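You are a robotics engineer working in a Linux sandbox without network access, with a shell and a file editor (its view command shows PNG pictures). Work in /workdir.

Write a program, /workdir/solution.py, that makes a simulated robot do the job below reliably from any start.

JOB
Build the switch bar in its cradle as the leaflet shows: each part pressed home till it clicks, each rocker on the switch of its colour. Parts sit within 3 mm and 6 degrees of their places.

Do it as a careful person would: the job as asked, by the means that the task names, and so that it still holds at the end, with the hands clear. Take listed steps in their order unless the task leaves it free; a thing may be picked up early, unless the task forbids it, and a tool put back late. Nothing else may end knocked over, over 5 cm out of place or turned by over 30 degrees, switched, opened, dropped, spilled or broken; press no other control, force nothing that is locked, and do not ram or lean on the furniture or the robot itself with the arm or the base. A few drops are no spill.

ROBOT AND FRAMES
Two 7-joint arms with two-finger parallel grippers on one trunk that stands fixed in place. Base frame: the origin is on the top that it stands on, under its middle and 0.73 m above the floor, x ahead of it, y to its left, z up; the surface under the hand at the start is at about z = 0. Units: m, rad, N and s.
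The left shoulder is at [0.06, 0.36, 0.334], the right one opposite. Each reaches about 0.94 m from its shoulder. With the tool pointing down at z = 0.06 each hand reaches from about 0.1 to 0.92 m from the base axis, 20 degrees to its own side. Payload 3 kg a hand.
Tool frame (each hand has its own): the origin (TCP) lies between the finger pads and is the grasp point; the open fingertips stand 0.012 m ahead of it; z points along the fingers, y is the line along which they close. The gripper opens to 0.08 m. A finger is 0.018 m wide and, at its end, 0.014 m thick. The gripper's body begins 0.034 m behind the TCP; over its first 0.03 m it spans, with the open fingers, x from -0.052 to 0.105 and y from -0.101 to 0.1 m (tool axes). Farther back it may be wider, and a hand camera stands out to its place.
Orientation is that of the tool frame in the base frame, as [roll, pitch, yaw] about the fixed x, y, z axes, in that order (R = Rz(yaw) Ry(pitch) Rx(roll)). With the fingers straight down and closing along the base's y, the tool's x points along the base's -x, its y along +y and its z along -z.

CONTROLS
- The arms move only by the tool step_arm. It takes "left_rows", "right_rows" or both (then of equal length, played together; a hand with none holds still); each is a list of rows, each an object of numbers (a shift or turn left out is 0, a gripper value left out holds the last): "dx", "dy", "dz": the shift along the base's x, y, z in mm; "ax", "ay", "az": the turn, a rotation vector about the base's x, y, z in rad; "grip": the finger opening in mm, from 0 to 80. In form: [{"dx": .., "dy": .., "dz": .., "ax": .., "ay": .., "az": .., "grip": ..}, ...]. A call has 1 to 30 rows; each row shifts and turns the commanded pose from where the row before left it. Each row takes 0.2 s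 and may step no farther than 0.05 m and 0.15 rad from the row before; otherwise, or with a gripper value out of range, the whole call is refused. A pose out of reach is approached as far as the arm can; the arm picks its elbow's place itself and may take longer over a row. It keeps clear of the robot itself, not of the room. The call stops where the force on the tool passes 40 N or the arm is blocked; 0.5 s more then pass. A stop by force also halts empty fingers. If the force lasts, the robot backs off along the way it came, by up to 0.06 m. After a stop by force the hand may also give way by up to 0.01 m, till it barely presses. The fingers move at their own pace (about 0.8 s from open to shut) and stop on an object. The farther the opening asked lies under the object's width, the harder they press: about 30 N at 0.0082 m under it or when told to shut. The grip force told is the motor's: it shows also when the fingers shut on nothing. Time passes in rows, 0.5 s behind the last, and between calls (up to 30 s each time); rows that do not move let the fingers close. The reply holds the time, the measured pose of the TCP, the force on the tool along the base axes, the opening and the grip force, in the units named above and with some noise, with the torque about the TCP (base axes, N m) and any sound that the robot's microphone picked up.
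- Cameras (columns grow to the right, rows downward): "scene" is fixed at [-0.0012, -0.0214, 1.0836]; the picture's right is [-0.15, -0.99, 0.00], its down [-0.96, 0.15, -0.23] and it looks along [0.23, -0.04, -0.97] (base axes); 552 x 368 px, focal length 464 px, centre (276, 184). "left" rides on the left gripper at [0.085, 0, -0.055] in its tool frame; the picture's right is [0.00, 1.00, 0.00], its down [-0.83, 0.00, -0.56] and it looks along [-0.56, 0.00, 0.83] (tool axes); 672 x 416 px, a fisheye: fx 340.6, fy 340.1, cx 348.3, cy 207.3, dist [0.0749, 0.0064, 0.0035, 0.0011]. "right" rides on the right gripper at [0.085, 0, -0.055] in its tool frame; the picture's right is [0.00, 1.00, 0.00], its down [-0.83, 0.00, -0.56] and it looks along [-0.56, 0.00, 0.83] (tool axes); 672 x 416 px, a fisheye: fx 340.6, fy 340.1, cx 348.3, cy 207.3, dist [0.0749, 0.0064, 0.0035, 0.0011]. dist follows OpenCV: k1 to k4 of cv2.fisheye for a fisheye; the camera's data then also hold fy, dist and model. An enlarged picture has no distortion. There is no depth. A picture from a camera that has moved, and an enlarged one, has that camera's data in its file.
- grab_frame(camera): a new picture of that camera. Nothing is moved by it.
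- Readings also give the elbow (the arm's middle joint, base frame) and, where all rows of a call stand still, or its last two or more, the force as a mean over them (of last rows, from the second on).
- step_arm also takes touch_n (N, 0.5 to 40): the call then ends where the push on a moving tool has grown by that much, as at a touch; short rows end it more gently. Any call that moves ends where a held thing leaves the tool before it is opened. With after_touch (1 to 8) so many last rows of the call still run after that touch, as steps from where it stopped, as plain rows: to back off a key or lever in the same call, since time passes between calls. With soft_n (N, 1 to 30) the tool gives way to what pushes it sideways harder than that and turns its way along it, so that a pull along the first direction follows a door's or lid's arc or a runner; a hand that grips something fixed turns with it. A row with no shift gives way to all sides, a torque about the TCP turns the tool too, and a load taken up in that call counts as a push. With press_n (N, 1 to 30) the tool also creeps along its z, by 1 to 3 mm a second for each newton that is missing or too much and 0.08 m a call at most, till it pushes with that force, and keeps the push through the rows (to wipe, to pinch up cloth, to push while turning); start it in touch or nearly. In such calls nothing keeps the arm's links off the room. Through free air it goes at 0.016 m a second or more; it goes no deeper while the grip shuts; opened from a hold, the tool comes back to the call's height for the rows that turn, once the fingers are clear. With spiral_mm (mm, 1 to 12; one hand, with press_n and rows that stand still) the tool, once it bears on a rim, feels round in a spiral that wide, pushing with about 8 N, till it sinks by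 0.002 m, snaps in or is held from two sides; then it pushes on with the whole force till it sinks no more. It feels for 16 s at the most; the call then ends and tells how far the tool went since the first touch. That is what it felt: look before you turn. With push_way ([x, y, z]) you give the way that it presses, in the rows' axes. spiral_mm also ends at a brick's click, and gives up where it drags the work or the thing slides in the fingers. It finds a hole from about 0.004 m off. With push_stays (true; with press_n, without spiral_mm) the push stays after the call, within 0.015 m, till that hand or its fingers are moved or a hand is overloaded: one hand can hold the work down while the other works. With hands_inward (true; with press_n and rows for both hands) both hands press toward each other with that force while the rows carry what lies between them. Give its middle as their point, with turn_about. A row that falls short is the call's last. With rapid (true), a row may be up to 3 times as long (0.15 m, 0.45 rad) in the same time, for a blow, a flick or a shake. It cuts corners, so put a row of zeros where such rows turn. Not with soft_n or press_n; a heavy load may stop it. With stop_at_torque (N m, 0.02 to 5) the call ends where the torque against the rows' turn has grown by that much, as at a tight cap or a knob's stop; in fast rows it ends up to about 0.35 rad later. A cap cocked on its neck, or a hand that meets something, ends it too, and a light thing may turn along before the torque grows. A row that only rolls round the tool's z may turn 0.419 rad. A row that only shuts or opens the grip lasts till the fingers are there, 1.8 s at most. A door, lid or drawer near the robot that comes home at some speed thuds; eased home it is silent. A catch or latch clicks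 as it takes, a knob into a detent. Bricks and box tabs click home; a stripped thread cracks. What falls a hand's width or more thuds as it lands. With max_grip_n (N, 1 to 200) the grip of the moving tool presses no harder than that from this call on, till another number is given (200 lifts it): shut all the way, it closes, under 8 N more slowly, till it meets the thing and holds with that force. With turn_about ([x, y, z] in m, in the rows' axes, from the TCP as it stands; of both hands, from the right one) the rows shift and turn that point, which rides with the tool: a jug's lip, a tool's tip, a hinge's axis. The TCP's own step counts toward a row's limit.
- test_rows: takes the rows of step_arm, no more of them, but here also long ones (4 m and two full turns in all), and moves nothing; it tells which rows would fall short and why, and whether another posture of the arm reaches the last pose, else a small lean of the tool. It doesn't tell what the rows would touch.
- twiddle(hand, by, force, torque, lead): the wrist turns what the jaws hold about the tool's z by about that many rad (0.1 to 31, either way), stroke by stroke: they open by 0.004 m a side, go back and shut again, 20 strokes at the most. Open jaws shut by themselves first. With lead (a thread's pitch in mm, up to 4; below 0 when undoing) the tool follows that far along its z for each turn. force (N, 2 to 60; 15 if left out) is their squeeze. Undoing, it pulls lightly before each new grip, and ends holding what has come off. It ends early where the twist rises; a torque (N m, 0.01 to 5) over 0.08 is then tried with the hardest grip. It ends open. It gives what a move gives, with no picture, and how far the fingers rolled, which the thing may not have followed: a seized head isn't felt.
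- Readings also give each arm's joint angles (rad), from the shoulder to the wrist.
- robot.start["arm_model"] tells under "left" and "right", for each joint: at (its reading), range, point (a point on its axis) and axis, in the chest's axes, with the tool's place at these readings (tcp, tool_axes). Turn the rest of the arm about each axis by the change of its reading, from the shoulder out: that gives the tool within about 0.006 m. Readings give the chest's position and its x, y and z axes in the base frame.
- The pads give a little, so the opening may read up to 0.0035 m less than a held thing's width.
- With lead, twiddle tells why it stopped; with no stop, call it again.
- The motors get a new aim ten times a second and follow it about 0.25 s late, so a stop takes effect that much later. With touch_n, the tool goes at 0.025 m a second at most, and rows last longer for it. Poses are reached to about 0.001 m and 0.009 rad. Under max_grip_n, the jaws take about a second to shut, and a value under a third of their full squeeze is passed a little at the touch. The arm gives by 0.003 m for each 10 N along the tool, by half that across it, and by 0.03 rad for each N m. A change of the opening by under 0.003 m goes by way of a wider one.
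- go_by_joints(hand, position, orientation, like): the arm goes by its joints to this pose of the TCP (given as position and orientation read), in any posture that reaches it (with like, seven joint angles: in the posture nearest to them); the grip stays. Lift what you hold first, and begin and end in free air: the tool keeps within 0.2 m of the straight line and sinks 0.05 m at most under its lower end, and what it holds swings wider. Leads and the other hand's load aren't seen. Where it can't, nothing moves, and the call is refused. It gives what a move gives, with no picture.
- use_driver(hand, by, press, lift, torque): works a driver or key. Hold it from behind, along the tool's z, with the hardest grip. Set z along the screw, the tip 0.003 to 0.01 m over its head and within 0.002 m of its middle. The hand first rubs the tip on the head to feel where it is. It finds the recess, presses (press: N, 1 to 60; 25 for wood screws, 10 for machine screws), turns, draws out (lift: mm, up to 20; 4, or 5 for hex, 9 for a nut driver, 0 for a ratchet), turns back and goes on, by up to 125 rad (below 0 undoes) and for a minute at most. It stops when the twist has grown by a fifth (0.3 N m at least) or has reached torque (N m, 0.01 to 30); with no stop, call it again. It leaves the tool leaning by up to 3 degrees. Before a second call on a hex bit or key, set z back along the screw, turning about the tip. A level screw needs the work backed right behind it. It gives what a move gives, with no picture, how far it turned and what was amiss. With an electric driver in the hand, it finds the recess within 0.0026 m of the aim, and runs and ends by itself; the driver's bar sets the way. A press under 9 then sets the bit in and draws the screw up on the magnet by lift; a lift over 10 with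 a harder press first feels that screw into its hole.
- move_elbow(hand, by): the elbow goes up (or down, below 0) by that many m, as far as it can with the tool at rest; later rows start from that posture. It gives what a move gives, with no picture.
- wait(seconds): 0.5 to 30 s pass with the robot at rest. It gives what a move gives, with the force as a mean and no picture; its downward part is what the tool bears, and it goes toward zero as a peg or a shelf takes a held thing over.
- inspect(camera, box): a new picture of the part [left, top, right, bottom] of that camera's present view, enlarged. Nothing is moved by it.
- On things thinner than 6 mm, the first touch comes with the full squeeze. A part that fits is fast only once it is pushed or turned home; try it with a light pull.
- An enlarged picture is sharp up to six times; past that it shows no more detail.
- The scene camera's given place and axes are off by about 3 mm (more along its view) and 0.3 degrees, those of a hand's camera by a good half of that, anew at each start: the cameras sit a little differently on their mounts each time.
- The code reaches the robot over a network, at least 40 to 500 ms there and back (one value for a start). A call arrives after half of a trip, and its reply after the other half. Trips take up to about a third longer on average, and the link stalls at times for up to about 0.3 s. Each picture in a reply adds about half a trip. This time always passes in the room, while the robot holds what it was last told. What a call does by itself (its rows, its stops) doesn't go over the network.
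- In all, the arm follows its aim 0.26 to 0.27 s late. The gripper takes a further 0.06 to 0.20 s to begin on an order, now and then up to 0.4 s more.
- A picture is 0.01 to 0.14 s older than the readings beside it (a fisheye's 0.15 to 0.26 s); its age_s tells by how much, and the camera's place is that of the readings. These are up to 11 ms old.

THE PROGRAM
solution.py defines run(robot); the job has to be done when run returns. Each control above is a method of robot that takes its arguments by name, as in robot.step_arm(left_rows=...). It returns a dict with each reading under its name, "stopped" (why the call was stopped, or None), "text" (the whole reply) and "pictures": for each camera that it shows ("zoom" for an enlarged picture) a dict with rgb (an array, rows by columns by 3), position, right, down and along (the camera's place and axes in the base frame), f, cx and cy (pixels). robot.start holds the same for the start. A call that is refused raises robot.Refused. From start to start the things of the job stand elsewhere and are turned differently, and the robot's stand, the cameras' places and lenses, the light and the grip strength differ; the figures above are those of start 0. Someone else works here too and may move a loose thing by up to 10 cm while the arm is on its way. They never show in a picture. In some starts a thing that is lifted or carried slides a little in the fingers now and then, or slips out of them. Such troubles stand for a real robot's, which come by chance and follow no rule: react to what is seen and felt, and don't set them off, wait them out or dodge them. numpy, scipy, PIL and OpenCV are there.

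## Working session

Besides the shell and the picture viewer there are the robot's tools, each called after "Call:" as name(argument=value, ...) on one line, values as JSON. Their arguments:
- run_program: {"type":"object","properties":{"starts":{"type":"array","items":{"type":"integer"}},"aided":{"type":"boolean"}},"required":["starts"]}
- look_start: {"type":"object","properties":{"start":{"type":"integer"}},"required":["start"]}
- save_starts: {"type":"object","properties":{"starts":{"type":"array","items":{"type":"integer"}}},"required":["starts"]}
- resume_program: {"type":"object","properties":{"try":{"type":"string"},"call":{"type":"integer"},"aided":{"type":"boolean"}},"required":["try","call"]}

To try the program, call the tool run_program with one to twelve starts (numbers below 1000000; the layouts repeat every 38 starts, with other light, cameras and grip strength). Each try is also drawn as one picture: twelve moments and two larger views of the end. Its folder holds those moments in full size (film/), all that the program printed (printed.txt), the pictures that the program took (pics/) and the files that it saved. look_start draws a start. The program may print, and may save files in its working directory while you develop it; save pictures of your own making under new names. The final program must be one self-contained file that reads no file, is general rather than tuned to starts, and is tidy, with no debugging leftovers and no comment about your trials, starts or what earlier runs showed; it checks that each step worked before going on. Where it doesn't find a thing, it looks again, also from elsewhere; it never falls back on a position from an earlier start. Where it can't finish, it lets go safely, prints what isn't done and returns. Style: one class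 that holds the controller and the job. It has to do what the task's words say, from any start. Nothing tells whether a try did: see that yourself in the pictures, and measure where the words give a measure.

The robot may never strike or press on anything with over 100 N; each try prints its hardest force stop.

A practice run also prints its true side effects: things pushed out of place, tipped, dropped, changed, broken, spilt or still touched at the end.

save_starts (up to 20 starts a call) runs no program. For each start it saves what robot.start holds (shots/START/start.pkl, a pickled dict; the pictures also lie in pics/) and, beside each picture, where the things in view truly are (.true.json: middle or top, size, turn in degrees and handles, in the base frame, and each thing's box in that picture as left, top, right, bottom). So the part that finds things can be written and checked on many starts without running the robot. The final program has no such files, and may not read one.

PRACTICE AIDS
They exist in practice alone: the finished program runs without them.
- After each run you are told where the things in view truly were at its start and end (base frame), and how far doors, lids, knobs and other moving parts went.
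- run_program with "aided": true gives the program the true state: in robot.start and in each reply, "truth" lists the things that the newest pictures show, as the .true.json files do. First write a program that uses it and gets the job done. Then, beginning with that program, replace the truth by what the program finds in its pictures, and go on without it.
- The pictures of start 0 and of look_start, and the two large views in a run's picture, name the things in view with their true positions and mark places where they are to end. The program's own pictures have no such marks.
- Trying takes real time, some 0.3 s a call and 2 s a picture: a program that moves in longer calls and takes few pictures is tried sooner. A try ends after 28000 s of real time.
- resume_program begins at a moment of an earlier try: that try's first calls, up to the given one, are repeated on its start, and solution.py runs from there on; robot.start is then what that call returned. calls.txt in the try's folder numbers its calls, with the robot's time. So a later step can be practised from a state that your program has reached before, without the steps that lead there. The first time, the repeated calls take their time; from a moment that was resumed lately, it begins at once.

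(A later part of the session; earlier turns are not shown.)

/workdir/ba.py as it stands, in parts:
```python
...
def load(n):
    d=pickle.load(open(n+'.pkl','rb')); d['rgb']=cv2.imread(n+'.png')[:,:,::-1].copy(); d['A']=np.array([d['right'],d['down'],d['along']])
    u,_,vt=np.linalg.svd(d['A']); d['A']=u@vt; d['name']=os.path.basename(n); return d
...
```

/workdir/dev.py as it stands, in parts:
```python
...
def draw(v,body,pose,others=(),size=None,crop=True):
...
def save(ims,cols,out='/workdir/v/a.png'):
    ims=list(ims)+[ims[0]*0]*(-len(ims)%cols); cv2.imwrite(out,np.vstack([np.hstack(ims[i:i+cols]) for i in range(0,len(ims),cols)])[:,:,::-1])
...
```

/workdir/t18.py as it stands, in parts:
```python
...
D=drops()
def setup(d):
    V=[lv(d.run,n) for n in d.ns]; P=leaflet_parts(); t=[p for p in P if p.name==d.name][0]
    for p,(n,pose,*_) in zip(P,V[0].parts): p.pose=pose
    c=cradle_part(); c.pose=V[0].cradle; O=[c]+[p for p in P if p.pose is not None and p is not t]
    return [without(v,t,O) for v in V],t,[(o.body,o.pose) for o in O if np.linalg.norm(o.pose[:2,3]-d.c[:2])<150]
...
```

```bash
cd /workdir; sed -n 271,500p src/h_job.py
```

```text
        points = apply(thing.grip, solid(*(thing.size / 2 + 5)).hulls[0] + thing.middle).clip(-60, 85)
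        return self.look(hand, apply(self.tool[hand], points))

    def built(self):
        return join(*[moved(thing.body, thing.seat) for thing in self.parts if thing.home])

    def look_at_bar(self, hand):
        """Finds where the bar lies within the cradle's play."""
        view = self.look_at(hand, self.parts[0], self.bar @ frame(z=25), 5)
        pose, agreement = refine([view], self.built(), self.bar, [0.6, 0.6, 0, 0, 0, 0.006],
                                 [(self.cradle.body, self.cradle.pose)])
        self.bar = pose
        for thing in self.parts:
            if thing.home:
                thing.pose = self.bar @ thing.seat
        return view, agreement

    # ------------------------------------------------------------ planning

    def clearing(self, thing, grasp, hand, maps):
        """A pose on open table to set the thing down at and take it well from, rolled toward upright."""
        held = turn(Y * grasp.roll) @ inverse(grasp.level) @ grasp.pose
        fingers = apply(held @ inverse(grasp.grip), hand_points(grasp.opening))
        sink = min(apply(held, thing.corners)[:, 2].min(), fingers[:, 2].min() - 1.2)
        held = frame(*-apply(held, thing.middle)[:2], -sink) @ held
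        room, places = ndimage.distance_transform_edt(maps[0] == 0), []
        wanted = np.linalg.norm(thing.size) / 2 + (45 if upright(held) else 90)
        for x, y in itertools.product(range(170, 471, 30), range(-330, 301, 30)):
            cost = max(0, wanted - heights_under(room, np.array([x, y]))) / 2
            places.append((cost + np.hypot(x - grasp.pose[0, 3], y - grasp.pose[1, 3]) / 80, x, y))
        next_grasps = [other for other in grasps(thing, frame()) if other.cost == 0][:2]
        best = np.inf, None
        for (cost, x, y), yaw in itertools.product(sorted(places)[:40], np.arange(12) * np.pi / 6):
            if cost + 1 > best[0]:
                break
            goal = frame(x, y, 0, yaw) @ held
            tool, flat = goal @ inverse(grasp.grip), frame(x, y, 0, heading(goal))
            cost += strain(hand, tool) + crowding(maps, grasp.opening, tool)
            if cost < best[0]:
                cost += min(crowding(maps, other.opening, flat @ other.tool) + strain(side, flat @ other.tool)
                            for other in next_grasps for side in FEET)
            best = min(best, (cost, goal), key=lambda choice: choice[0])
        return best[1]

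    def options(self, thing, maps, failures):
        """The ways to bring the thing into its seat, or else to a clearing to take it anew from there; best first."""
        upper_hand, waiting = hand_points(10)[hand_points(10)[:, 2] < -33], []
        for grasp in sorted(grasps(thing, thing.pose), key=lambda grasp: grasp.cost):
            waiting.sort(key=lambda option: option.total)
            while waiting and waiting[0].total < grasp.cost:
                yield waiting.pop(0)
            crowded = grasp.cost + crowding(maps, grasp.opening, grasp.tool)
            for hand in FEET if crowded < HOPELESS else ():
                taking = crowded + strain(hand, grasp.tool) + (0 if hand == self.working else 1.5)
                taking += sum(repetition(failed, hand, grasp.tool) for failed in failures)
                choices = [(taking + DETOUR * (grasp.fitting + thing.moves / 2), None)]
                for goal in twins(thing, self.bar @ thing.seat) if grasp.fitting else ():
                    tool = goal @ inverse(grasp.grip)
                    choices.append((taking + strain(hand, tool) + 6 * max(0, overlap(maps[1], upper_hand, tool)), goal))
                total, goal = min(choices, key=lambda choice: choice[0])
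                if total < HOPELESS:
                    waiting.append(Record(**vars(grasp), hand=hand, goal=goal, seats=goal is not None, total=total))
        yield from sorted(waiting, key=lambda option: option.total)

    def plan(self, thing, failures):
        """The best of the options that the arm has a posture for."""
        heights, refused = self.heights(thing), []
        maps = [grown(heights, margin) for margin in (1, 3, 8)]
        for option in self.options(thing, maps, failures):
            hand, tool = option.hand, option.tool
            if any(hand == other.hand and np.allclose(tool, other.tool) for other in refused) or not self.call_on(hand):
                continue
            if strain(hand, tool) < 12 or "no clear posture" not in self.verdict(hand, [tool]):
                if not option.seats:
                    option.goal = self.clearing(thing, option, hand, maps)
                return option
            refused.append(option)
            if len(refused) > 80:
                break
        return None

    # ------------------------------------------------------------ handling

    def holds(self, plan):
        return abs(self.width[plan.hand] + 0.7 - plan.width) < min(2.2, plan.width / 2)

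    def rise(self, hand, height):
        return self.follow(hand, [frame(z=z) @ self.aim[hand] for z in (2, 5, 10, 17, height)], 12)

    def take(self, thing, plan, shift):
        """Goes down round the thing and grips it; tells whether it has it."""
        hand, tool = plan.hand, shift @ plan.tool
        down = self.lower(hand, tool, 30, 0, 3, 4)
        if not down and (self.tool[hand] - tool)[2, 3] < 2:
            down = self.follow(hand, [frame(z=1.5) @ self.aim[hand]], 3)
        if down:
            self.set_grip(hand, 0)
            if self.holds(plan):
                return True
            self.set_grip(hand, plan.opening)
        self.rise(hand, 45)
        return False

    def learn_grip(self, thing, plan):
        """Measures how the thing sits in the fingers while it still lies where it was taken. Tells whether its
        edges across the fingers show where they should, as they don't if it was moved just before."""
        tool, middle = self.tool[plan.hand], apply(thing.pose, thing.middle)
        squeezed = tool @ plan.grip
        shift = plan.level[:3, 1] * (plan.level[:3, 1] @ (apply(squeezed, thing.middle) - middle))
        pose = frame(*shift) @ turn(Z * rotation_between(thing.pose, squeezed)[2], middle) @ thing.pose
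        thing.grip = inverse(tool) @ pose
        view = self.look_in_hand(plan.hand, thing)
        pose, agreement = refine([view], crosswise(thing.body, thing.grip), pose, [0.7, 0.7, 0, 0, 0, 0])
        pose, _ = refine([view], thing.body, pose, [0.7, 0.7, 0, 0, 0, 0.006 if thing.period else 0])
        thing.grip = inverse(tool) @ pose
        thing.look = refine([in_hand(view)], thing.body, thing.grip, HELD)[0]
        self.agreement = agreement
        return agreement > 0.3

    def check_grip(self, hand, thing):
        """Follows what the thing has slid in the fingers."""
        look = held_pose(self.look_in_hand(hand, thing), thing.body, thing.look)
        thing.grip, thing.look = look @ inverse(thing.look) @ thing.grip, look

    def press_home(self, thing, plan):
        """Lowers the thing into its seat till it clicks; tells whether it is home."""
        hand = plan.hand
        for attempt in range(3):
            self.check_grip(hand, thing)
            target = plan.goal @ inverse(thing.grip)
            self.clicked = False
            self.lower(hand, target, ENTRY + 2, 8, 1.3, thing.handling.force)
            if attempt and not self.clicked and not self.is_down(thing, plan):
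                self.send(hand, [{}] * 3, press_n=thing.handling.force, spiral_mm=3, push_way=[0, 0, -1])
            if self.clicked or self.is_down(thing, plan):
                self.send(hand, [{}] * 4, press_n=FIRM_PRESS, push_way=[0, 0, -1])
                if self.clicked or thing.kind == "box":
                    return True
            self.follow(hand, [frame(z=ENTRY + 12) @ target], 4)
            if not self.holds(plan):
                break
        return False

    def is_down(self, thing, plan):
        return apply(self.tool[plan.hand] @ thing.grip, thing.middle)[2] - apply(plan.goal, thing.middle)[2] < 1.5

    def let_go(self, plan, opening):
        self.set_grip(plan.hand, opening)
        self.rise(plan.hand, 45)

    def set_down(self, thing, plan, places):
        """Sets the held thing down on the first of the places that it gets to, or else straight under the hand."""
        hand = plan.hand
        for place in places:
            tool = place @ inverse(thing.grip)
            if not self.holds(plan) or self.travel(hand, frame(z=ENTRY + 12) @ tool, thing, then=[tool]):
                break
        if self.holds(plan):
            height = apply(self.tool[hand] @ thing.grip, thing.corners)[:, 2].min()
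            self.lower(hand, frame(z=-height) @ self.aim[hand], min(height, 15), 3, 2, 3)
            self.let_go(plan, plan.opening)

    def pick(self, thing, plan, failures):
        """Takes hold of the thing, if it still lies as it was seen; tells whether it has it."""
        hand, planned = plan.hand, thing.pose if thing.period else plan.pose
        thing.pose = planned
        if not self.travel(hand, frame(z=HOVER[thing.long]) @ plan.tool, grip=plan.opening, then=[plan.tool]):
            failures.append(plan)
            return False
        if not self.look_closely(hand, thing):
            thing.pose = None
            return False
        if np.abs(apply(thing.pose, thing.corners) - apply(planned, thing.corners)).max() > 4:
            return False
        if self.take(thing, plan, thing.pose @ inverse(planned)):
            if self.learn_grip(thing, plan) or sum(repetition(failed, hand, plan.tool) > 0 for failed in failures) > 1:
                return True
            self.let_go(plan, plan.opening)
            thing.pose = None
        failures.append(plan)
        return False

    def deliver(self, thing, plan):
        """Carries the held thing to its goal; tells whether that is its seat and it is home there."""
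        hand, origin, target = plan.hand, self.tool[plan.hand] @ thing.grip, plan.goal @ inverse(thing.grip)
        self.rise(hand, 24)
        if plan.seats and self.holds(plan):
            arrived = self.travel(hand, frame(z=ENTRY + 12) @ target, thing, then=[target])
            if arrived and self.holds(plan) and self.press_home(thing, plan):
                thing.home, thing.pose = True, plan.goal
                self.let_go(plan, plan.width + thing.handling.play)
                self.follow(hand, [frame(z=30) @ self.aim[hand]], 12, grip=80)
                self.look_at_bar(hand)
                return True
            if self.holds(plan):
                heights = self.heights(thing)
                plan.goal = self.clearing(thing, plan, hand, [grown(heights, margin) for margin in (1, 3, 8)])
        self.set_down(thing, plan, [plan.goal, origin])
        return False

    def fit(self, thing):
        """Brings one part home, wherever it gets to on the way; tells whether it did."""
        failures, last_seen = [], self.bar[:3, 3]
        for _ in range(16):
            if thing.pose is None and not self.find(thing, last_seen):
                return False
            last_seen, plan = thing.pose[:3, 3], self.plan(thing, failures)
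            if plan is None:
                return False
            if self.pick(thing, plan, failures):
                if self.deliver(thing, plan):
                    return True
                last_seen, thing.pose = self.tool[plan.hand][:3, 3], None
        return False

    def build(self):
        if self.survey():
            for thing in self.parts:
                if not self.fit(thing):
                    break
        for hand in FEET:
            self.park(hand)
        missing = [thing.name for thing in self.parts if not thing.home]
        print("Not fitted: " + ", ".join(missing) if missing else "The switch bar is built.")
```

```bash
cd /workdir; cat dbg.py e0.py mk.py sub.py dev.py t18.py t16.py e2.py
```

```text
import pickle,time
np.set_printoptions(suppress=True,precision=1,linewidth=200)
LOG=open('log.txt','w')
def log(*a): print(*a,file=LOG,flush=True)
def six(T): return np.r_[T[:3,3],Rotation.from_matrix(T[:3,:3]).as_rotvec()/DEG]
class Dev(SwitchBarBuilder):
    limit=1700; n=0; t=0; now=''; events=[]
    def event(self,s): self.events.append(f'{self.now}:{s}'); log('  ## EVENT',s)
    def note(self,reply):
        r=super().note(reply); self.reply=r; self.t=r['time_s']; known=('left_','right_','chest','time_s','left joints','right joints')
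        extra=[l[:220] for l in r['text'].split('\n') if not l.startswith(known) and 'as was asked' not in l]
        if extra: log('   !',r['time_s'],extra)
        if 'left the tool' in r['text']:
            p=self.tool[self.working][:3,3]; g=self.taken; goal=self.bar@self.thing.seat
            self.event(f'DROP(t{self.t-g[0]:.0f} d{np.linalg.norm((p-g[1])[:2]):.0f} left{np.linalg.norm((p-goal[:3,3])[:2]):.0f} z{p[2]:.0f})')
        if self.t>self.limit: raise SystemExit('time')
        if 'out of reach' in r['text']: self.event('reach')
        return r
    def look(self,hand,*a,**k):
        v=super().look(hand,*a,**k); Dev.n+=1; v.n=Dev.n
        pickle.dump(dict(jpg=cv2.imencode('.jpg',v.rgb,[cv2.IMWRITE_JPEG_QUALITY,97,cv2.IMWRITE_JPEG_SAMPLING_FACTOR,cv2.IMWRITE_JPEG_SAMPLING_FACTOR_444])[1],**{k:getattr(v,k) for k in('hand','tool','camera','focal','centre','width')},cast=self.cast.get(hand),parts=[(t.name,t.pose,getattr(t,'grip',None),t.home,getattr(t,'look',None)) for t in self.parts],bar=self.bar,cradle=self.cradle.pose,now=self.now,by=sys._getframe(2).f_code.co_name),open(f'v{Dev.n:03d}.pkl','wb'))
        return v
    def truth(self,thing):
        r=self.robot.grab_frame(camera='scene'); t=r.get('truth') or []; t=t['things'] if isinstance(t,dict) else t
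        for x in t:
            if all(w in x['name'] for w in thing.name.split() if w not in('first','second')): log('   truth',{k:v for k,v in x.items() if k!='box'})
    def state(self): pickle.dump({k:getattr(self,k) for k in('cast','mount','cradle','parts','bar')}|{'clutter':self.clutter.astype(np.float16)},open(f'state_{self.now.replace(" ","_")}.pkl','wb'))
    def calibrate(self,hand):
        r=super().calibrate(hand); T=self.mount[hand]@inverse(MOUNT); log('cal',hand,r,six(T),'cradle',self.cradle.pose[:2,3],round(heading(self.cradle.pose)/DEG,2)); return r
    def verdict(self,hand,poses):
        r=super().verdict(hand,poses); self.tests+=1
        if 'every row' not in r: log('   test',hand,len(poses),'%.0f'%strain(hand,poses[-1]),six(poses[-1])[:3],r[r.find('('):][:60],'| NO' if 'no clear' in r else '| alt')
        return r
    tests=0
    def change_posture(self,hand,pose):
        r=super().change_posture(hand,pose); self.event('joints' if r else 'JOINTS?'); log('   q',self.reply[hand+'_joint angles']); return r
    def raise_elbow(self,hand):
        e,t=self.elbow[hand],self.t; super().raise_elbow(hand)
        if self.t>t: log('   elbow %.0f -> %.0f (%.0f) %.0fs'%(e,self.elbow[hand],easiest_posture(hand,self.tool[hand]).elbow,self.t-t),self.reply[hand+'_joint angles'])
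    def plan(self,thing,failures):
        self.tests=0; t0=time.process_time(); p=super().plan(thing,failures)
        if p is None: self.event('noplan'); return p
        log(f' plan t={self.t} {p.hand} seats={p.seats} cost {p.total:.0f} strain {strain(p.hand,p.tool):.0f} pitch {p.pitch/DEG:.0f} roll {p.roll/DEG:.0f} w{p.width:.0f} open {p.opening} at',thing.pose[:3,3],'tests',self.tests,'cpu %.0f'%(time.process_time()-t0))
        if not p.seats: self.event('roll' if abs(p.roll)>.5 else 'reloc')
        return p
    def look_closely(self,hand,thing):
        b=thing.pose; r=super().look_closely(hand,thing); log(f' hover v{Dev.n}',r,six(inverse(b)@thing.pose))
        if not r: self.event('gone')
        return r
    def find(self,thing,near):
        r=super().find(thing,near); log(f' find v{Dev.n}',r,near,six(thing.pose) if r else '')
        self.truth(thing)
        if not r: self.event('lost')
        return r
    def take(self,thing,plan,shift):
        r=super().take(thing,plan,shift); log(' take',r,'w %.1f'%self.width[plan.hand],six(inverse(shift@plan.tool)@self.tool[plan.hand]))
        if not r: self.event('miss')
        return r
    def learn_grip(self,thing,plan):
        r=super().learn_grip(thing,plan); self.taken=self.t,self.tool[plan.hand][:3,3]; log(f' grip v{Dev.n}',six(thing.grip@inverse(plan.grip)),'bias',six(thing.look@inverse(thing.grip)),'agree %.2f'%self.agreement)
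        if not r: self.event('badgrip')
        return r
    def check_grip(self,hand,thing):
        g=thing.grip; super().check_grip(hand,thing); d=six(thing.grip@inverse(g)); log(f' slid v{Dev.n}',d,'w %.1f'%self.width[hand])
        if np.abs(d[:3]).max()>1.2 or np.abs(d[3:]).max()>3: self.event('slid%.0f'%d[2])
    def send(self,hand,rows,**o):
        r=super().send(hand,rows,**o)
        if self.pressing and o:
            th,pl=self.pressing; log('   ',{k:v for k,v in o.items() if k!='push_way'},len(rows),r,six(inverse(pl.goal)@self.tool[hand]@th.grip),'F',self.reply[hand+'_wrist_force'],'click' if self.clicked else '')
        if 'spiral_mm' in o: self.event('spiral')
        return r
    pressing=None
    def press_home(self,thing,plan):
        self.pressing=thing,plan; r=super().press_home(thing,plan); self.pressing=None; log(' home',r)
        if not r: self.event('nothome')
        return r
    def look_at_bar(self,hand):
        r=super().look_at_bar(hand); log(f' bar v{Dev.n}',six(inverse(self.cradle.pose)@self.bar)[[0,1,5]].round(2).tolist(),'%.2f'%r[1]); return r
    def fit(self,thing):
        self.thing=thing; self.now=thing.name; log('==',thing.name,'t',self.t); self.state(); r=super().fit(thing)
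        if not r: self.event('FAIL')
        return r or thing.kind not in ('box','grid')
import sys
def run(robot):
    j=Dev(robot)
    try: j.build()
    finally: print(' '.join(j.events)[:600])
import sys,glob
s=''.join(open(f).read() for f in sorted(glob.glob('/workdir/src/*.py')))
if len(sys.argv)>1: s+='\n\n'+''.join(open(f).read() for f in sys.argv[1:])
open('/workdir/solution.py','w').write(s); compile(s,'s','exec')
def sub(f,a,b):
    f=f if '/' in f or f.endswith('.py') else {'a':'src/a_head.py','b':'src/b_shapes.py','c':'src/c_parts.py','d':'src/d_fit.py','e':'src/e_colour.py','f':'src/f_map.py','g':'src/g_plan.py','h':'src/h_job.py'}[f]
    s=open(f).read(); assert s.count(a)==1,(f,a,s.count(a)); open(f,'w').write(s.replace(a,b))
def between(f,a,b,new):
    f=f if '/' in f or f.endswith('.py') else {'a':'src/a_head.py','b':'src/b_shapes.py','c':'src/c_parts.py','d':'src/d_fit.py','e':'src/e_colour.py','f':'src/f_map.py','g':'src/g_plan.py','h':'src/h_job.py'}[f]
    s=open(f).read(); i=s.index(a); j=s.index(b,i+1) if b else len(s); open(f,'w').write(s[:i]+new+s[j:])
import sys,glob,pickle,os,importlib
def build(parts=None,out='/workdir/core.py'):
    s=''.join(open(f).read() for f in sorted(glob.glob('/workdir/src/*.py')) if parts is None or os.path.basename(f)[0] in parts)
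    open(out,'w').write(s)
build(out='/workdir/core.py')
from core import *
np.set_printoptions(suppress=True,precision=2,linewidth=200)
MOUNT0=np.eye(4); MOUNT0[:3,:3]=np.array([[0,1,0],[-.8271,0,-.562],[-.562,0,.8271]]).T; MOUNT0[:3,3]=[85,0,-55]
u,_,vt=np.linalg.svd(MOUNT0[:3,:3]); MOUNT0[:3,:3]=u@vt
def nudge(c): return frame(*c[:3])@turn(c[3:6])
CAL={'right':nudge(np.r_[-0.41,0.23,3.07,-np.array([0.93,2.2,3.15])/1000]),'left':nudge(np.r_[0.53,-0.93,0.01,-np.array([3.9,0.1,4.1])/1000])}
def loadv(n,cal=None,width=80):
    d=pickle.load(open(n+'.pkl','rb')); rgb=cv2.imread(n+'.png')[:,:,::-1].copy(); T=np.eye(4); T[:3,3]=d['tool'][0]*1000; T[:3,:3]=d['tool'][1]
    t=d.get('truth'); t=t['things'] if isinstance(t,dict) else t
    v=Record(gripper=gripper(width,.8),rgb=rgb,log=np.log(cv2.GaussianBlur(rgb.astype(np.float32),(0,0),.7)+8),tool=T,camera=T@MOUNT0@(np.eye(4) if cal is None else CAL[cal]),focal=d['f'],centre=np.array([d['cx']-.5,d['cy']-.5]),width=width,truth=t,name=n); v.free=unhidden(v); return v
def draw(v,body,pose,others=(),size=None,crop=True):
    f=nearest_edges(v,body,pose,.4,others); S=2; im=cv2.resize(((v.rgb/255.)**.7*255).astype(np.uint8),None,fx=S,fy=S,interpolation=cv2.INTER_CUBIC)
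    if f:
        for p,t,m in zip(f.pixels,f.target,f.merit):
            a=tuple(np.rint((p+.5)*S-.5).astype(int).tolist()); b=tuple(np.rint((t+.5)*S-.5).astype(int).tolist())
            cv2.line(im,a,b,(255,0,255)); cv2.circle(im,a,2,(0,255,0) if m>.25 else (255,255,0),-1)
        if crop:
            c=(f.pixels.min(0)+f.pixels.max(0))/2*S; r=(np.ptp(f.pixels,axis=0).max()/2*1.15+8)*S; im=cv2.getRectSubPix(im,(int(2*r),int(2*r)),tuple(c.tolist()))
    return cv2.resize(im,(size,size),interpolation=cv2.INTER_AREA) if size else im
def save(ims,cols,out='/workdir/v/a.png'):
    ims=list(ims)+[ims[0]*0]*(-len(ims)%cols); cv2.imwrite(out,np.vstack([np.hstack(ims[i:i+cols]) for i in range(0,len(ims),cols)])[:,:,::-1])
def dims(make,d0,sets,free=None,iters=4):
    """sets: list of (views,pose); fits named sizes and planar poses"""
    from scipy.optimize import least_squares
    names=list(free or d0); d=dict(d0); poses=[p for _,p in sets]
    for reach in (1.2,.8,.5,.4,.4)[-iters-1:]:
        b=make(**d); P=[[(v,nearest_edges(v,b,p,reach)) for v in vs] for (vs,_),p in zip(sets,poses)]
        base=[[f.points-b.edges[f.index,:3] for v,f in q] for q in P]
        def res(x):
            bb=make(**{**d,**dict(zip(names,x))}); o=[]
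            if len(bb.edges)!=len(b.edges): bb=b
            for k,q in enumerate(P):
                y=x[len(names)+3*k:][:3]; T=poses[k]@frame(y[0],y[1],0,y[2]/50)
                for (v,f),off in zip(q,base[k]):
                    pts=bb.edges[f.index,:3]+off*((bb.edges[f.index,12]+1e-9)/(b.edges[f.index,12]+1e-9))[:,None]
                    o.append(((project(v,apply(T,pts))-f.target)*f.across).sum(1)/f.scale*f.merit*f.weight**.5)
            return np.concatenate(o+[(x[:len(names)]-[d0[n] for n in names])*.05])
        r=least_squares(res,np.r_[[d[n] for n in names],np.zeros(3*len(sets))],loss='cauchy',f_scale=.1,diff_step=None,max_nfev=12)
        d.update(zip(names,r.x)); poses=[p@frame(y[0],y[1],0,y[2]/50) for p,y in zip(poses,r.x[len(names):].reshape(-1,3))]
    print({k:round(float(v),2) for k,v in d.items()},[np.r_[p[:2,3],heading(p)/DEG] for p in poses]); return d,poses
def lv(run,n,mount=None):
    d=pickle.load(open(f'{run}/v{n:03d}.pkl','rb')); v=Record(**d); v.rgb=cv2.imdecode(d['jpg'],1); v.log=np.log(cv2.GaussianBlur(v.rgb.astype(np.float32),(0,0),.7)+8); v.gripper=gripper(v.width,.8)
    if mount is not None: v.camera=v.tool@mount
    v.free=unhidden(v)
    if v.cast is not None: v.maps=colour_maps(v,v.cast)
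    return v
def R(s): return sorted(glob.glob(f'/workdir/runs/*_start{s}'))[-1]
from t16 import *
import time
cv2.setNumThreads(1)
D=drops()
def setup(d):
    V=[lv(d.run,n) for n in d.ns]; P=leaflet_parts(); t=[p for p in P if p.name==d.name][0]
    for p,(n,pose,*_) in zip(P,V[0].parts): p.pose=pose
    c=cradle_part(); c.pose=V[0].cradle; O=[c]+[p for p in P if p.pose is not None and p is not t]
    return [without(v,t,O) for v in V],t,[(o.body,o.pose) for o in O if np.linalg.norm(o.pose[:2,3]-d.c[:2])<150]
if __name__=='__main__':
  for d in (D[int(sys.argv[1][1:])::2] if sys.argv[1][0]=='h' else [D[int(i)] for i in sys.argv[1:]]):
    if len(d.ns)<2: continue
    V,t,O=setup(d); t0=time.time(); s,p=locate(V,t,d.pt,O); tilt=np.arccos(p[2,2].clip(-1,1))/DEG; e=np.linalg.norm(apply(p,t.middle)-d.c); pickle.dump(p,open(f'v/loc{d.i}.pkl','wb'))
    print(d.i,d.name,len(V),'true',d.tr['tilt'],'z%.0f'%d.c[2],'got %.0f'%tilt,'e %.1f'%e,'s %.2f'%s,'%.0fs'%(time.time()-t0),'BAD' if e>3.5 or abs(tilt-d.tr['tilt'])>6 else '',flush=True)
from dev import *
def drops():
    D=[]
    for r in sorted(glob.glob('runs/029_*')):
        for name,tr,o,ns,pt in pickle.load(open(r+'/drops.pkl','rb')): D.append(Record(run=r,name=name,tr=tr,o=o,ns=ns,pt=pt,c=np.array(tr['centre'])*1000,i=len(D)))
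    return D
if __name__=='__main__':
    D=drops()
    if len(sys.argv)==1:
        import collections
        for n in sorted({d.name for d in D}): print(n,' '.join(f"{d.i}:{d.tr['tilt']}/z{d.c[2]:.0f}/n{len(d.ns)}" for d in D if d.name==n))
    else:
        ims=[]
        for i in sys.argv[1:]:
            d=D[int(i)]
            for k in range(4):
                if k<len(d.ns):
                    v=lv(d.run,d.ns[k]); im=cv2.resize(((v.rgb/255.)**.7*255).astype(np.uint8),(195,195),interpolation=cv2.INTER_AREA); cv2.putText(im,f"{i} {d.tr['tilt']}",(5,15),0,.5,(255,255,0))
                else: im=np.zeros((195,195,3),np.uint8)
                ims.append(im)
        save(ims,8)
def truth_of(j,thing,near):
    r=j.robot.inspect(camera='scene',box=[0,0,552,368]); t=r.get('truth') or []; t=t['things'] if isinstance(t,dict) else t
    c=[x for x in t if all(w in x['name'] for w in thing.name.split() if w not in('first','second'))]
    return min(c,key=lambda x:np.linalg.norm(np.array(x['centre'][:2])*1000-near[:2])) if c else None
def run(robot):
    j=Dev(robot); j.limit=1e9; j.survey(); rng=np.random.default_rng(); out=[]
    for thing in sorted(j.parts,key=lambda t:(t.long,rng.random())):
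        j.thing=thing; j.now=thing.name; log('==',thing.name)
        if thing.pose is None: continue
        plan=j.plan(thing,[])
        if plan is None: continue
        h=plan.hand; planned=thing.pose=thing.pose if thing.period else plan.pose
        if not j.travel(h,frame(z=HOVER[thing.long])@plan.tool,grip=plan.opening) or not j.look_closely(h,thing): thing.pose=None; continue
        if not j.take(thing,plan,thing.pose@inverse(planned)): thing.pose=None; continue
        thing.grip=plan.grip; j.taken=j.t,j.tool[h][:3,3]; j.rise(h,24)
        for k in range(200):
            p=np.array([rng.uniform(230,400),rng.uniform(-280,200)]) if not thing.long else thing.pose[:2,3]*.6+j.bar[:2,3]*.4+rng.normal(size=2)*15
            G=frame(*p,rng.uniform(45,65),heading(j.aim[h]@DOWN)+rng.normal()*.5)@turn(Y*(0 if thing.long else rng.choice([-26,45,45,30]))*DEG)@DOWN
            if strain(h,G)<2: break
        j.travel(h,G,thing); d=unit(np.r_[rng.normal(size=2),0])*(3 if thing.long else 22)
        j.send(h,[{'grip':min(80,plan.width+25.),'dx':d[0]*s,'dy':d[1]*s} for s in (.3,1,1,1)]+[{'dz':40},{'dz':40}]); j.aim[h]=j.tool[h]
        near=j.tool[h][:3,3]; thing.pose=None; j.travel(h,PARKING[h],grip=80); tr=truth_of(j,thing,near); log(tr)
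        if tr is None: continue
        c=np.array(tr['centre'])*1000
        if c[2]<0: continue
        o=j.overview({h:[np.clip(near[:2],(200,-450),(450,300))]})[0].n
        pt=np.r_[c[:2]+rng.normal(size=2)*4,12]; hr=j.headroom(); h=min(FEET,key=lambda k:vantage_points(k,pt,hr)[0]); j.call_on(h); ns=[]
        for T in vantage_points(h,pt,hr)[1]:
            if j.travel(h,T,grip=80): ns.append(j.look(h,pt+solid(*[np.linalg.norm(thing.size)/2+12]*2,15).hulls[0]).n)
        out.append((thing.name,tr,o,ns,pt)); pickle.dump(out,open('drops.pkl','wb'))
        cell=np.rint(c[:2]-MAP_CORNER).astype(int); cv2.circle(j.clutter,tuple(cell[::-1].tolist()),int(np.linalg.norm(thing.size)/2*(.5 if thing.long else 1)),35.,-1)
    print([(n,t['tilt']) for n,t,*_ in out])
```

```bash
cd /workdir; export OMP_NUM_THREADS=1 OPENBLAS_NUM_THREADS=1; cat > t19.py <<'E'
from t18 import *
ims=[]
for i in sys.argv[1:]:
    d=D[int(i)]; V,t,O=setup(d); p=pickle.load(open(f'v/loc{d.i}.pkl','rb'))
    for k in range(4):
        if k<len(V):
            im=draw(V[k],t.body,p,O,size=190,crop=False); cv2.putText(im,f"{i} {d.tr['tilt']}",(5,15),0,.5,(255,255,0))
        else: im=np.zeros((190,190,3),np.uint8)
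        ims.append(im)
save(ims,8)
E
python t19.py 0 3 6 12 13 22 26 27 31 35 48 49 64 37 61 21
```

```text
(no output)
```

View /workdir/v/a.png

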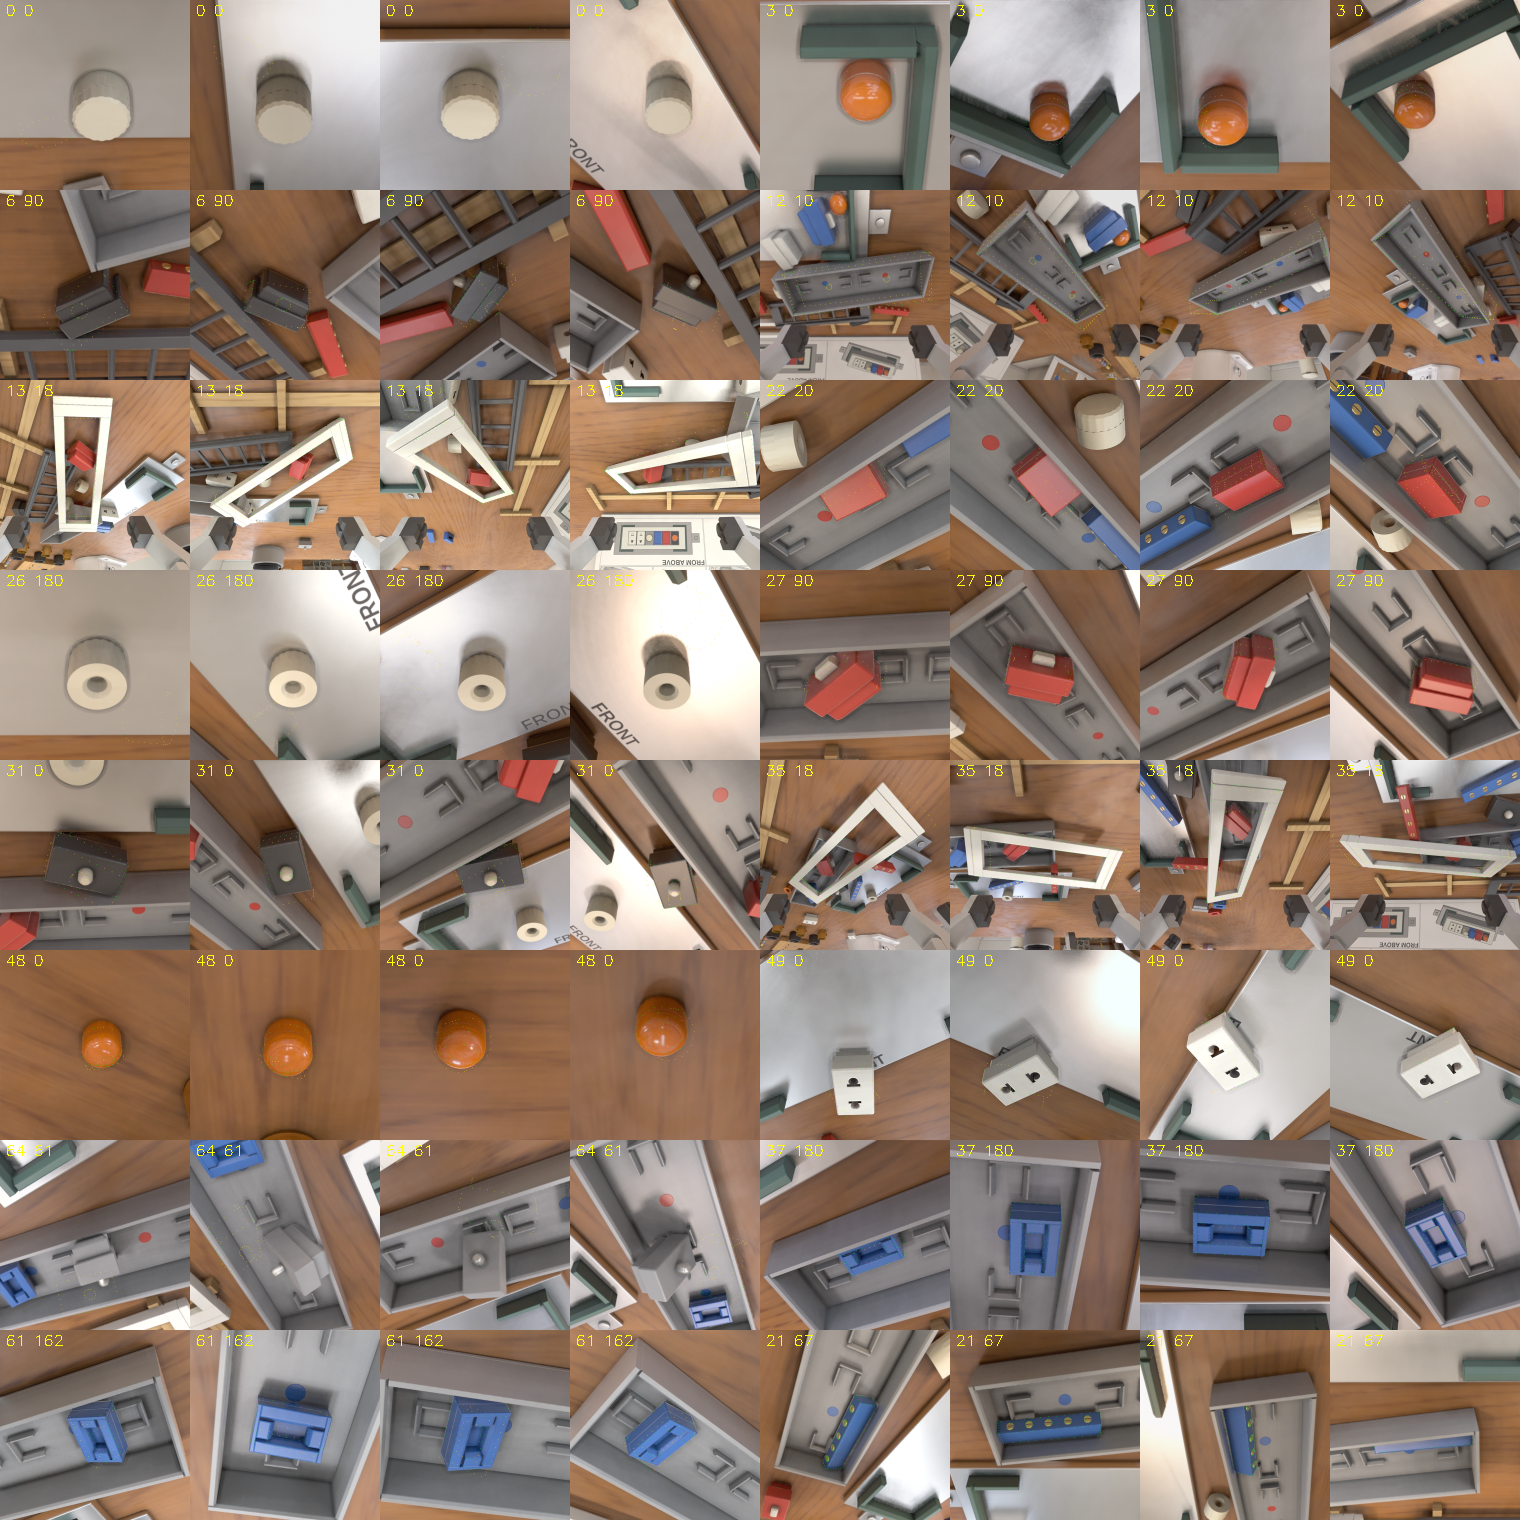

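```bash
cd /workdir; ls runs | awk -F_ '{print $1}' | uniq -c | tr '\n' ' '; echo; grep -h -B1 -A6 "left the tool" runs/02[3-8]*/log.txt runs/03*/log.txt | cut -c1-200 | head -90
```

```text
      1 002       1 004       1 005       1 006       1 007       1 008       2 009      12 010      12 011      12 012       1 013       1 014       1 015       1 016       1 017       1 018       1 019       2 020       1 021       1 022       1 023       1 024       4 025      12 026       1 027       3 028       8 029       1 030       8 031 
 grip v62 [ 0.4  0.4 -1.4  0.  -0.3  0.1] bias [ 0.  -0.  -0.  -0.3  0.1  0. ]
   ! 485.1 ['stopped in row 14 (left hand): the held thing left the tool; the commanded pose is now the measured one']
  ## EVENT DROP
 find v63 True [419.9 -89.5  66.5] [ 439.3 -100.     0.     0.     0.   128.2]
 plan t=494.9 right seats=True cost 0 pitch 0 roll 0 w58 open 70 at [ 439.3 -100.     0. ] tests 2 cpu 0
 hover v64 True [-0.7 -0.1  0.   0.   0.   0.3]
 take False w 70.1 [ -1.6  -0.6 -48.7  -0.    0.2   0.2]
  ## EVENT miss
--
 grip v67 [-0.5 -0.2  0.3 -0.   0.3  0.3] bias [-0.1  0.   0.2  0.4  0.   0. ]
   ! 529.6 ['stopped in row 6 (right hand): the held thing left the tool; the commanded pose is now the measured one']
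  ## EVENT DROP
 find v68 True [440.4 -99.5  38.4] [ 438.5 -100.2    0.     0.     0.   128.1]
 plan t=533.4 right seats=True cost 24 pitch 0 roll 0 w58 open 70 at [ 438.5 -100.2    0. ] tests 2 cpu 0
 hover v69 True [-0.7 -0.6  0.   0.   0.   0.3]
 take False w 69.9 [ -1.2   0.3 -44.3  -0.2  -0.    0. ]
  ## EVENT miss
--
 grip v54 [ 0.1  0.   0.7 -0.1 -0.1 -0. ] bias [-0.6 -0.  -0.   0.   2.  -0. ]
   ! 627.7 ['stopped in row 10 (left hand): the held thing left the tool; the commanded pose is now the measured one']
  ## EVENT DROP(t8 d182 left41 z86)
 find v55 True [ 317.8 -136.2   85.9] [379.7 -36.9   0.    0.    0.  138.1]
   truth {'name': 'white outlet module', 'centre': [0.295, -0.146, 0.04], 'size': [0.022, 0.036, 0.021], 'yaw': 90.0, 'tilt': 1, 'foot_top_z': [0.029, 0.05]}
   truth {'name': 'white outlet module', 'centre': [0.38, -0.037, 0.011], 'size': [0.022, 0.036, 0.021], 'yaw': -41.0, 'tilt': 0, 'foot_top_z': [0.0, 0.021]}
 plan t=639.8 right seats=True cost 0 pitch 8 roll 0 w36 open 48 at [379.7 -36.9   0. ] tests 2 cpu 0
 hover v56 False [ 0. -0.  0.  0.  0. -0.]
--
 grip v75 [-0.2  0.  -1.  -0.   0.1 -0. ] bias [ 0.9  0.  -0.3  0.  -2.2  0. ]
   ! 951.1 ['stopped in row 9 (left hand): the held thing left the tool; the commanded pose is now the measured one']
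  ## EVENT DROP(t8 d72 left258 z54)
 find v76 True [ 269.5 -355.4   53.9] [ 211.4 -369.6    0.     0.     0.    27.8]
   truth {'name': 'blue rocker', 'centre': [0.212, -0.369, 0.006], 'size': [0.019, 0.028, 0.011], 'yaw': 27.0, 'tilt': 0, 'foot_top_z': [0.0, 0.011]}
 plan t=973.8 left seats=False cost 21 pitch -26 roll 0 w28 open 40 at [ 211.4 -369.6    0. ] tests 17 cpu 2
  ## EVENT reloc
 hover v77 True [ 0.2  0.1  0.   0.   0.  -0.6]
--
 grip v40 [-0.5 -0.1 -0.4 -0.1  0.1  0.1] bias [ 0.3 -0.  -0.3 -0.4  0.5  0.1]
   ! 285.1 ['stopped in row 6 (right hand): the held thing left the tool; the commanded pose is now the measured one']
  ## EVENT DROP(t3 d0 left208 z46)
 find v41 True [166.4 165.3  46.4] [175.  169.8   0.    0.    0.  112.1]
   truth {'name': 'blue switch module', 'centre': [0.176, 0.169, 0.013], 'size': [0.022, 0.036, 0.026], 'yaw': -68.0, 'tilt': 0, 'foot_top_z': [0.0, 0.026]}
 plan t=299.1 right seats=True cost 2 pitch 0 roll 0 w36 open 48 at [175.  169.8   0. ] tests 2 cpu 0
 hover v42 True [-1.2 -1.2  0.   0.   0.  -0.1]
 take True w 35.2 [-0.2 -0.   0.  -0.1  0.  -0. ]
--
 grip v75 [-0.3  0.  -0.5 -0.  -0.1 -0. ] bias [ 0.2  0.  -0.3  0.   0.5  0. ]
   ! 930.6 ['stopped in row 10 (right hand): the held thing left the tool; the commanded pose is now the measured one']
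  ## EVENT DROP(t8 d78 left311 z59)
 find v76 True [ 332.5 -357.7   58.9] [ 306.4 -398.1    0.     0.     0.     0. ]
   truth {'name': 'orange lens', 'centre': [0.307, -0.397, 0.007], 'size': [0.016, 0.016, 0.014], 'yaw': -21.0, 'tilt': 0, 'foot_top_z': [0.0, 0.014]}
 plan t=935.3 right seats=True cost 2 pitch 16 roll 0 w16 open 28 at [ 306.4 -398.1    0. ] tests 2 cpu 2
 hover v77 True [ 0.1 -0.4  0.   0.   0.   0. ]
 take True w 14.8 [-0.8 -0.6 -0.  -0.2  0.1  0.2]
```

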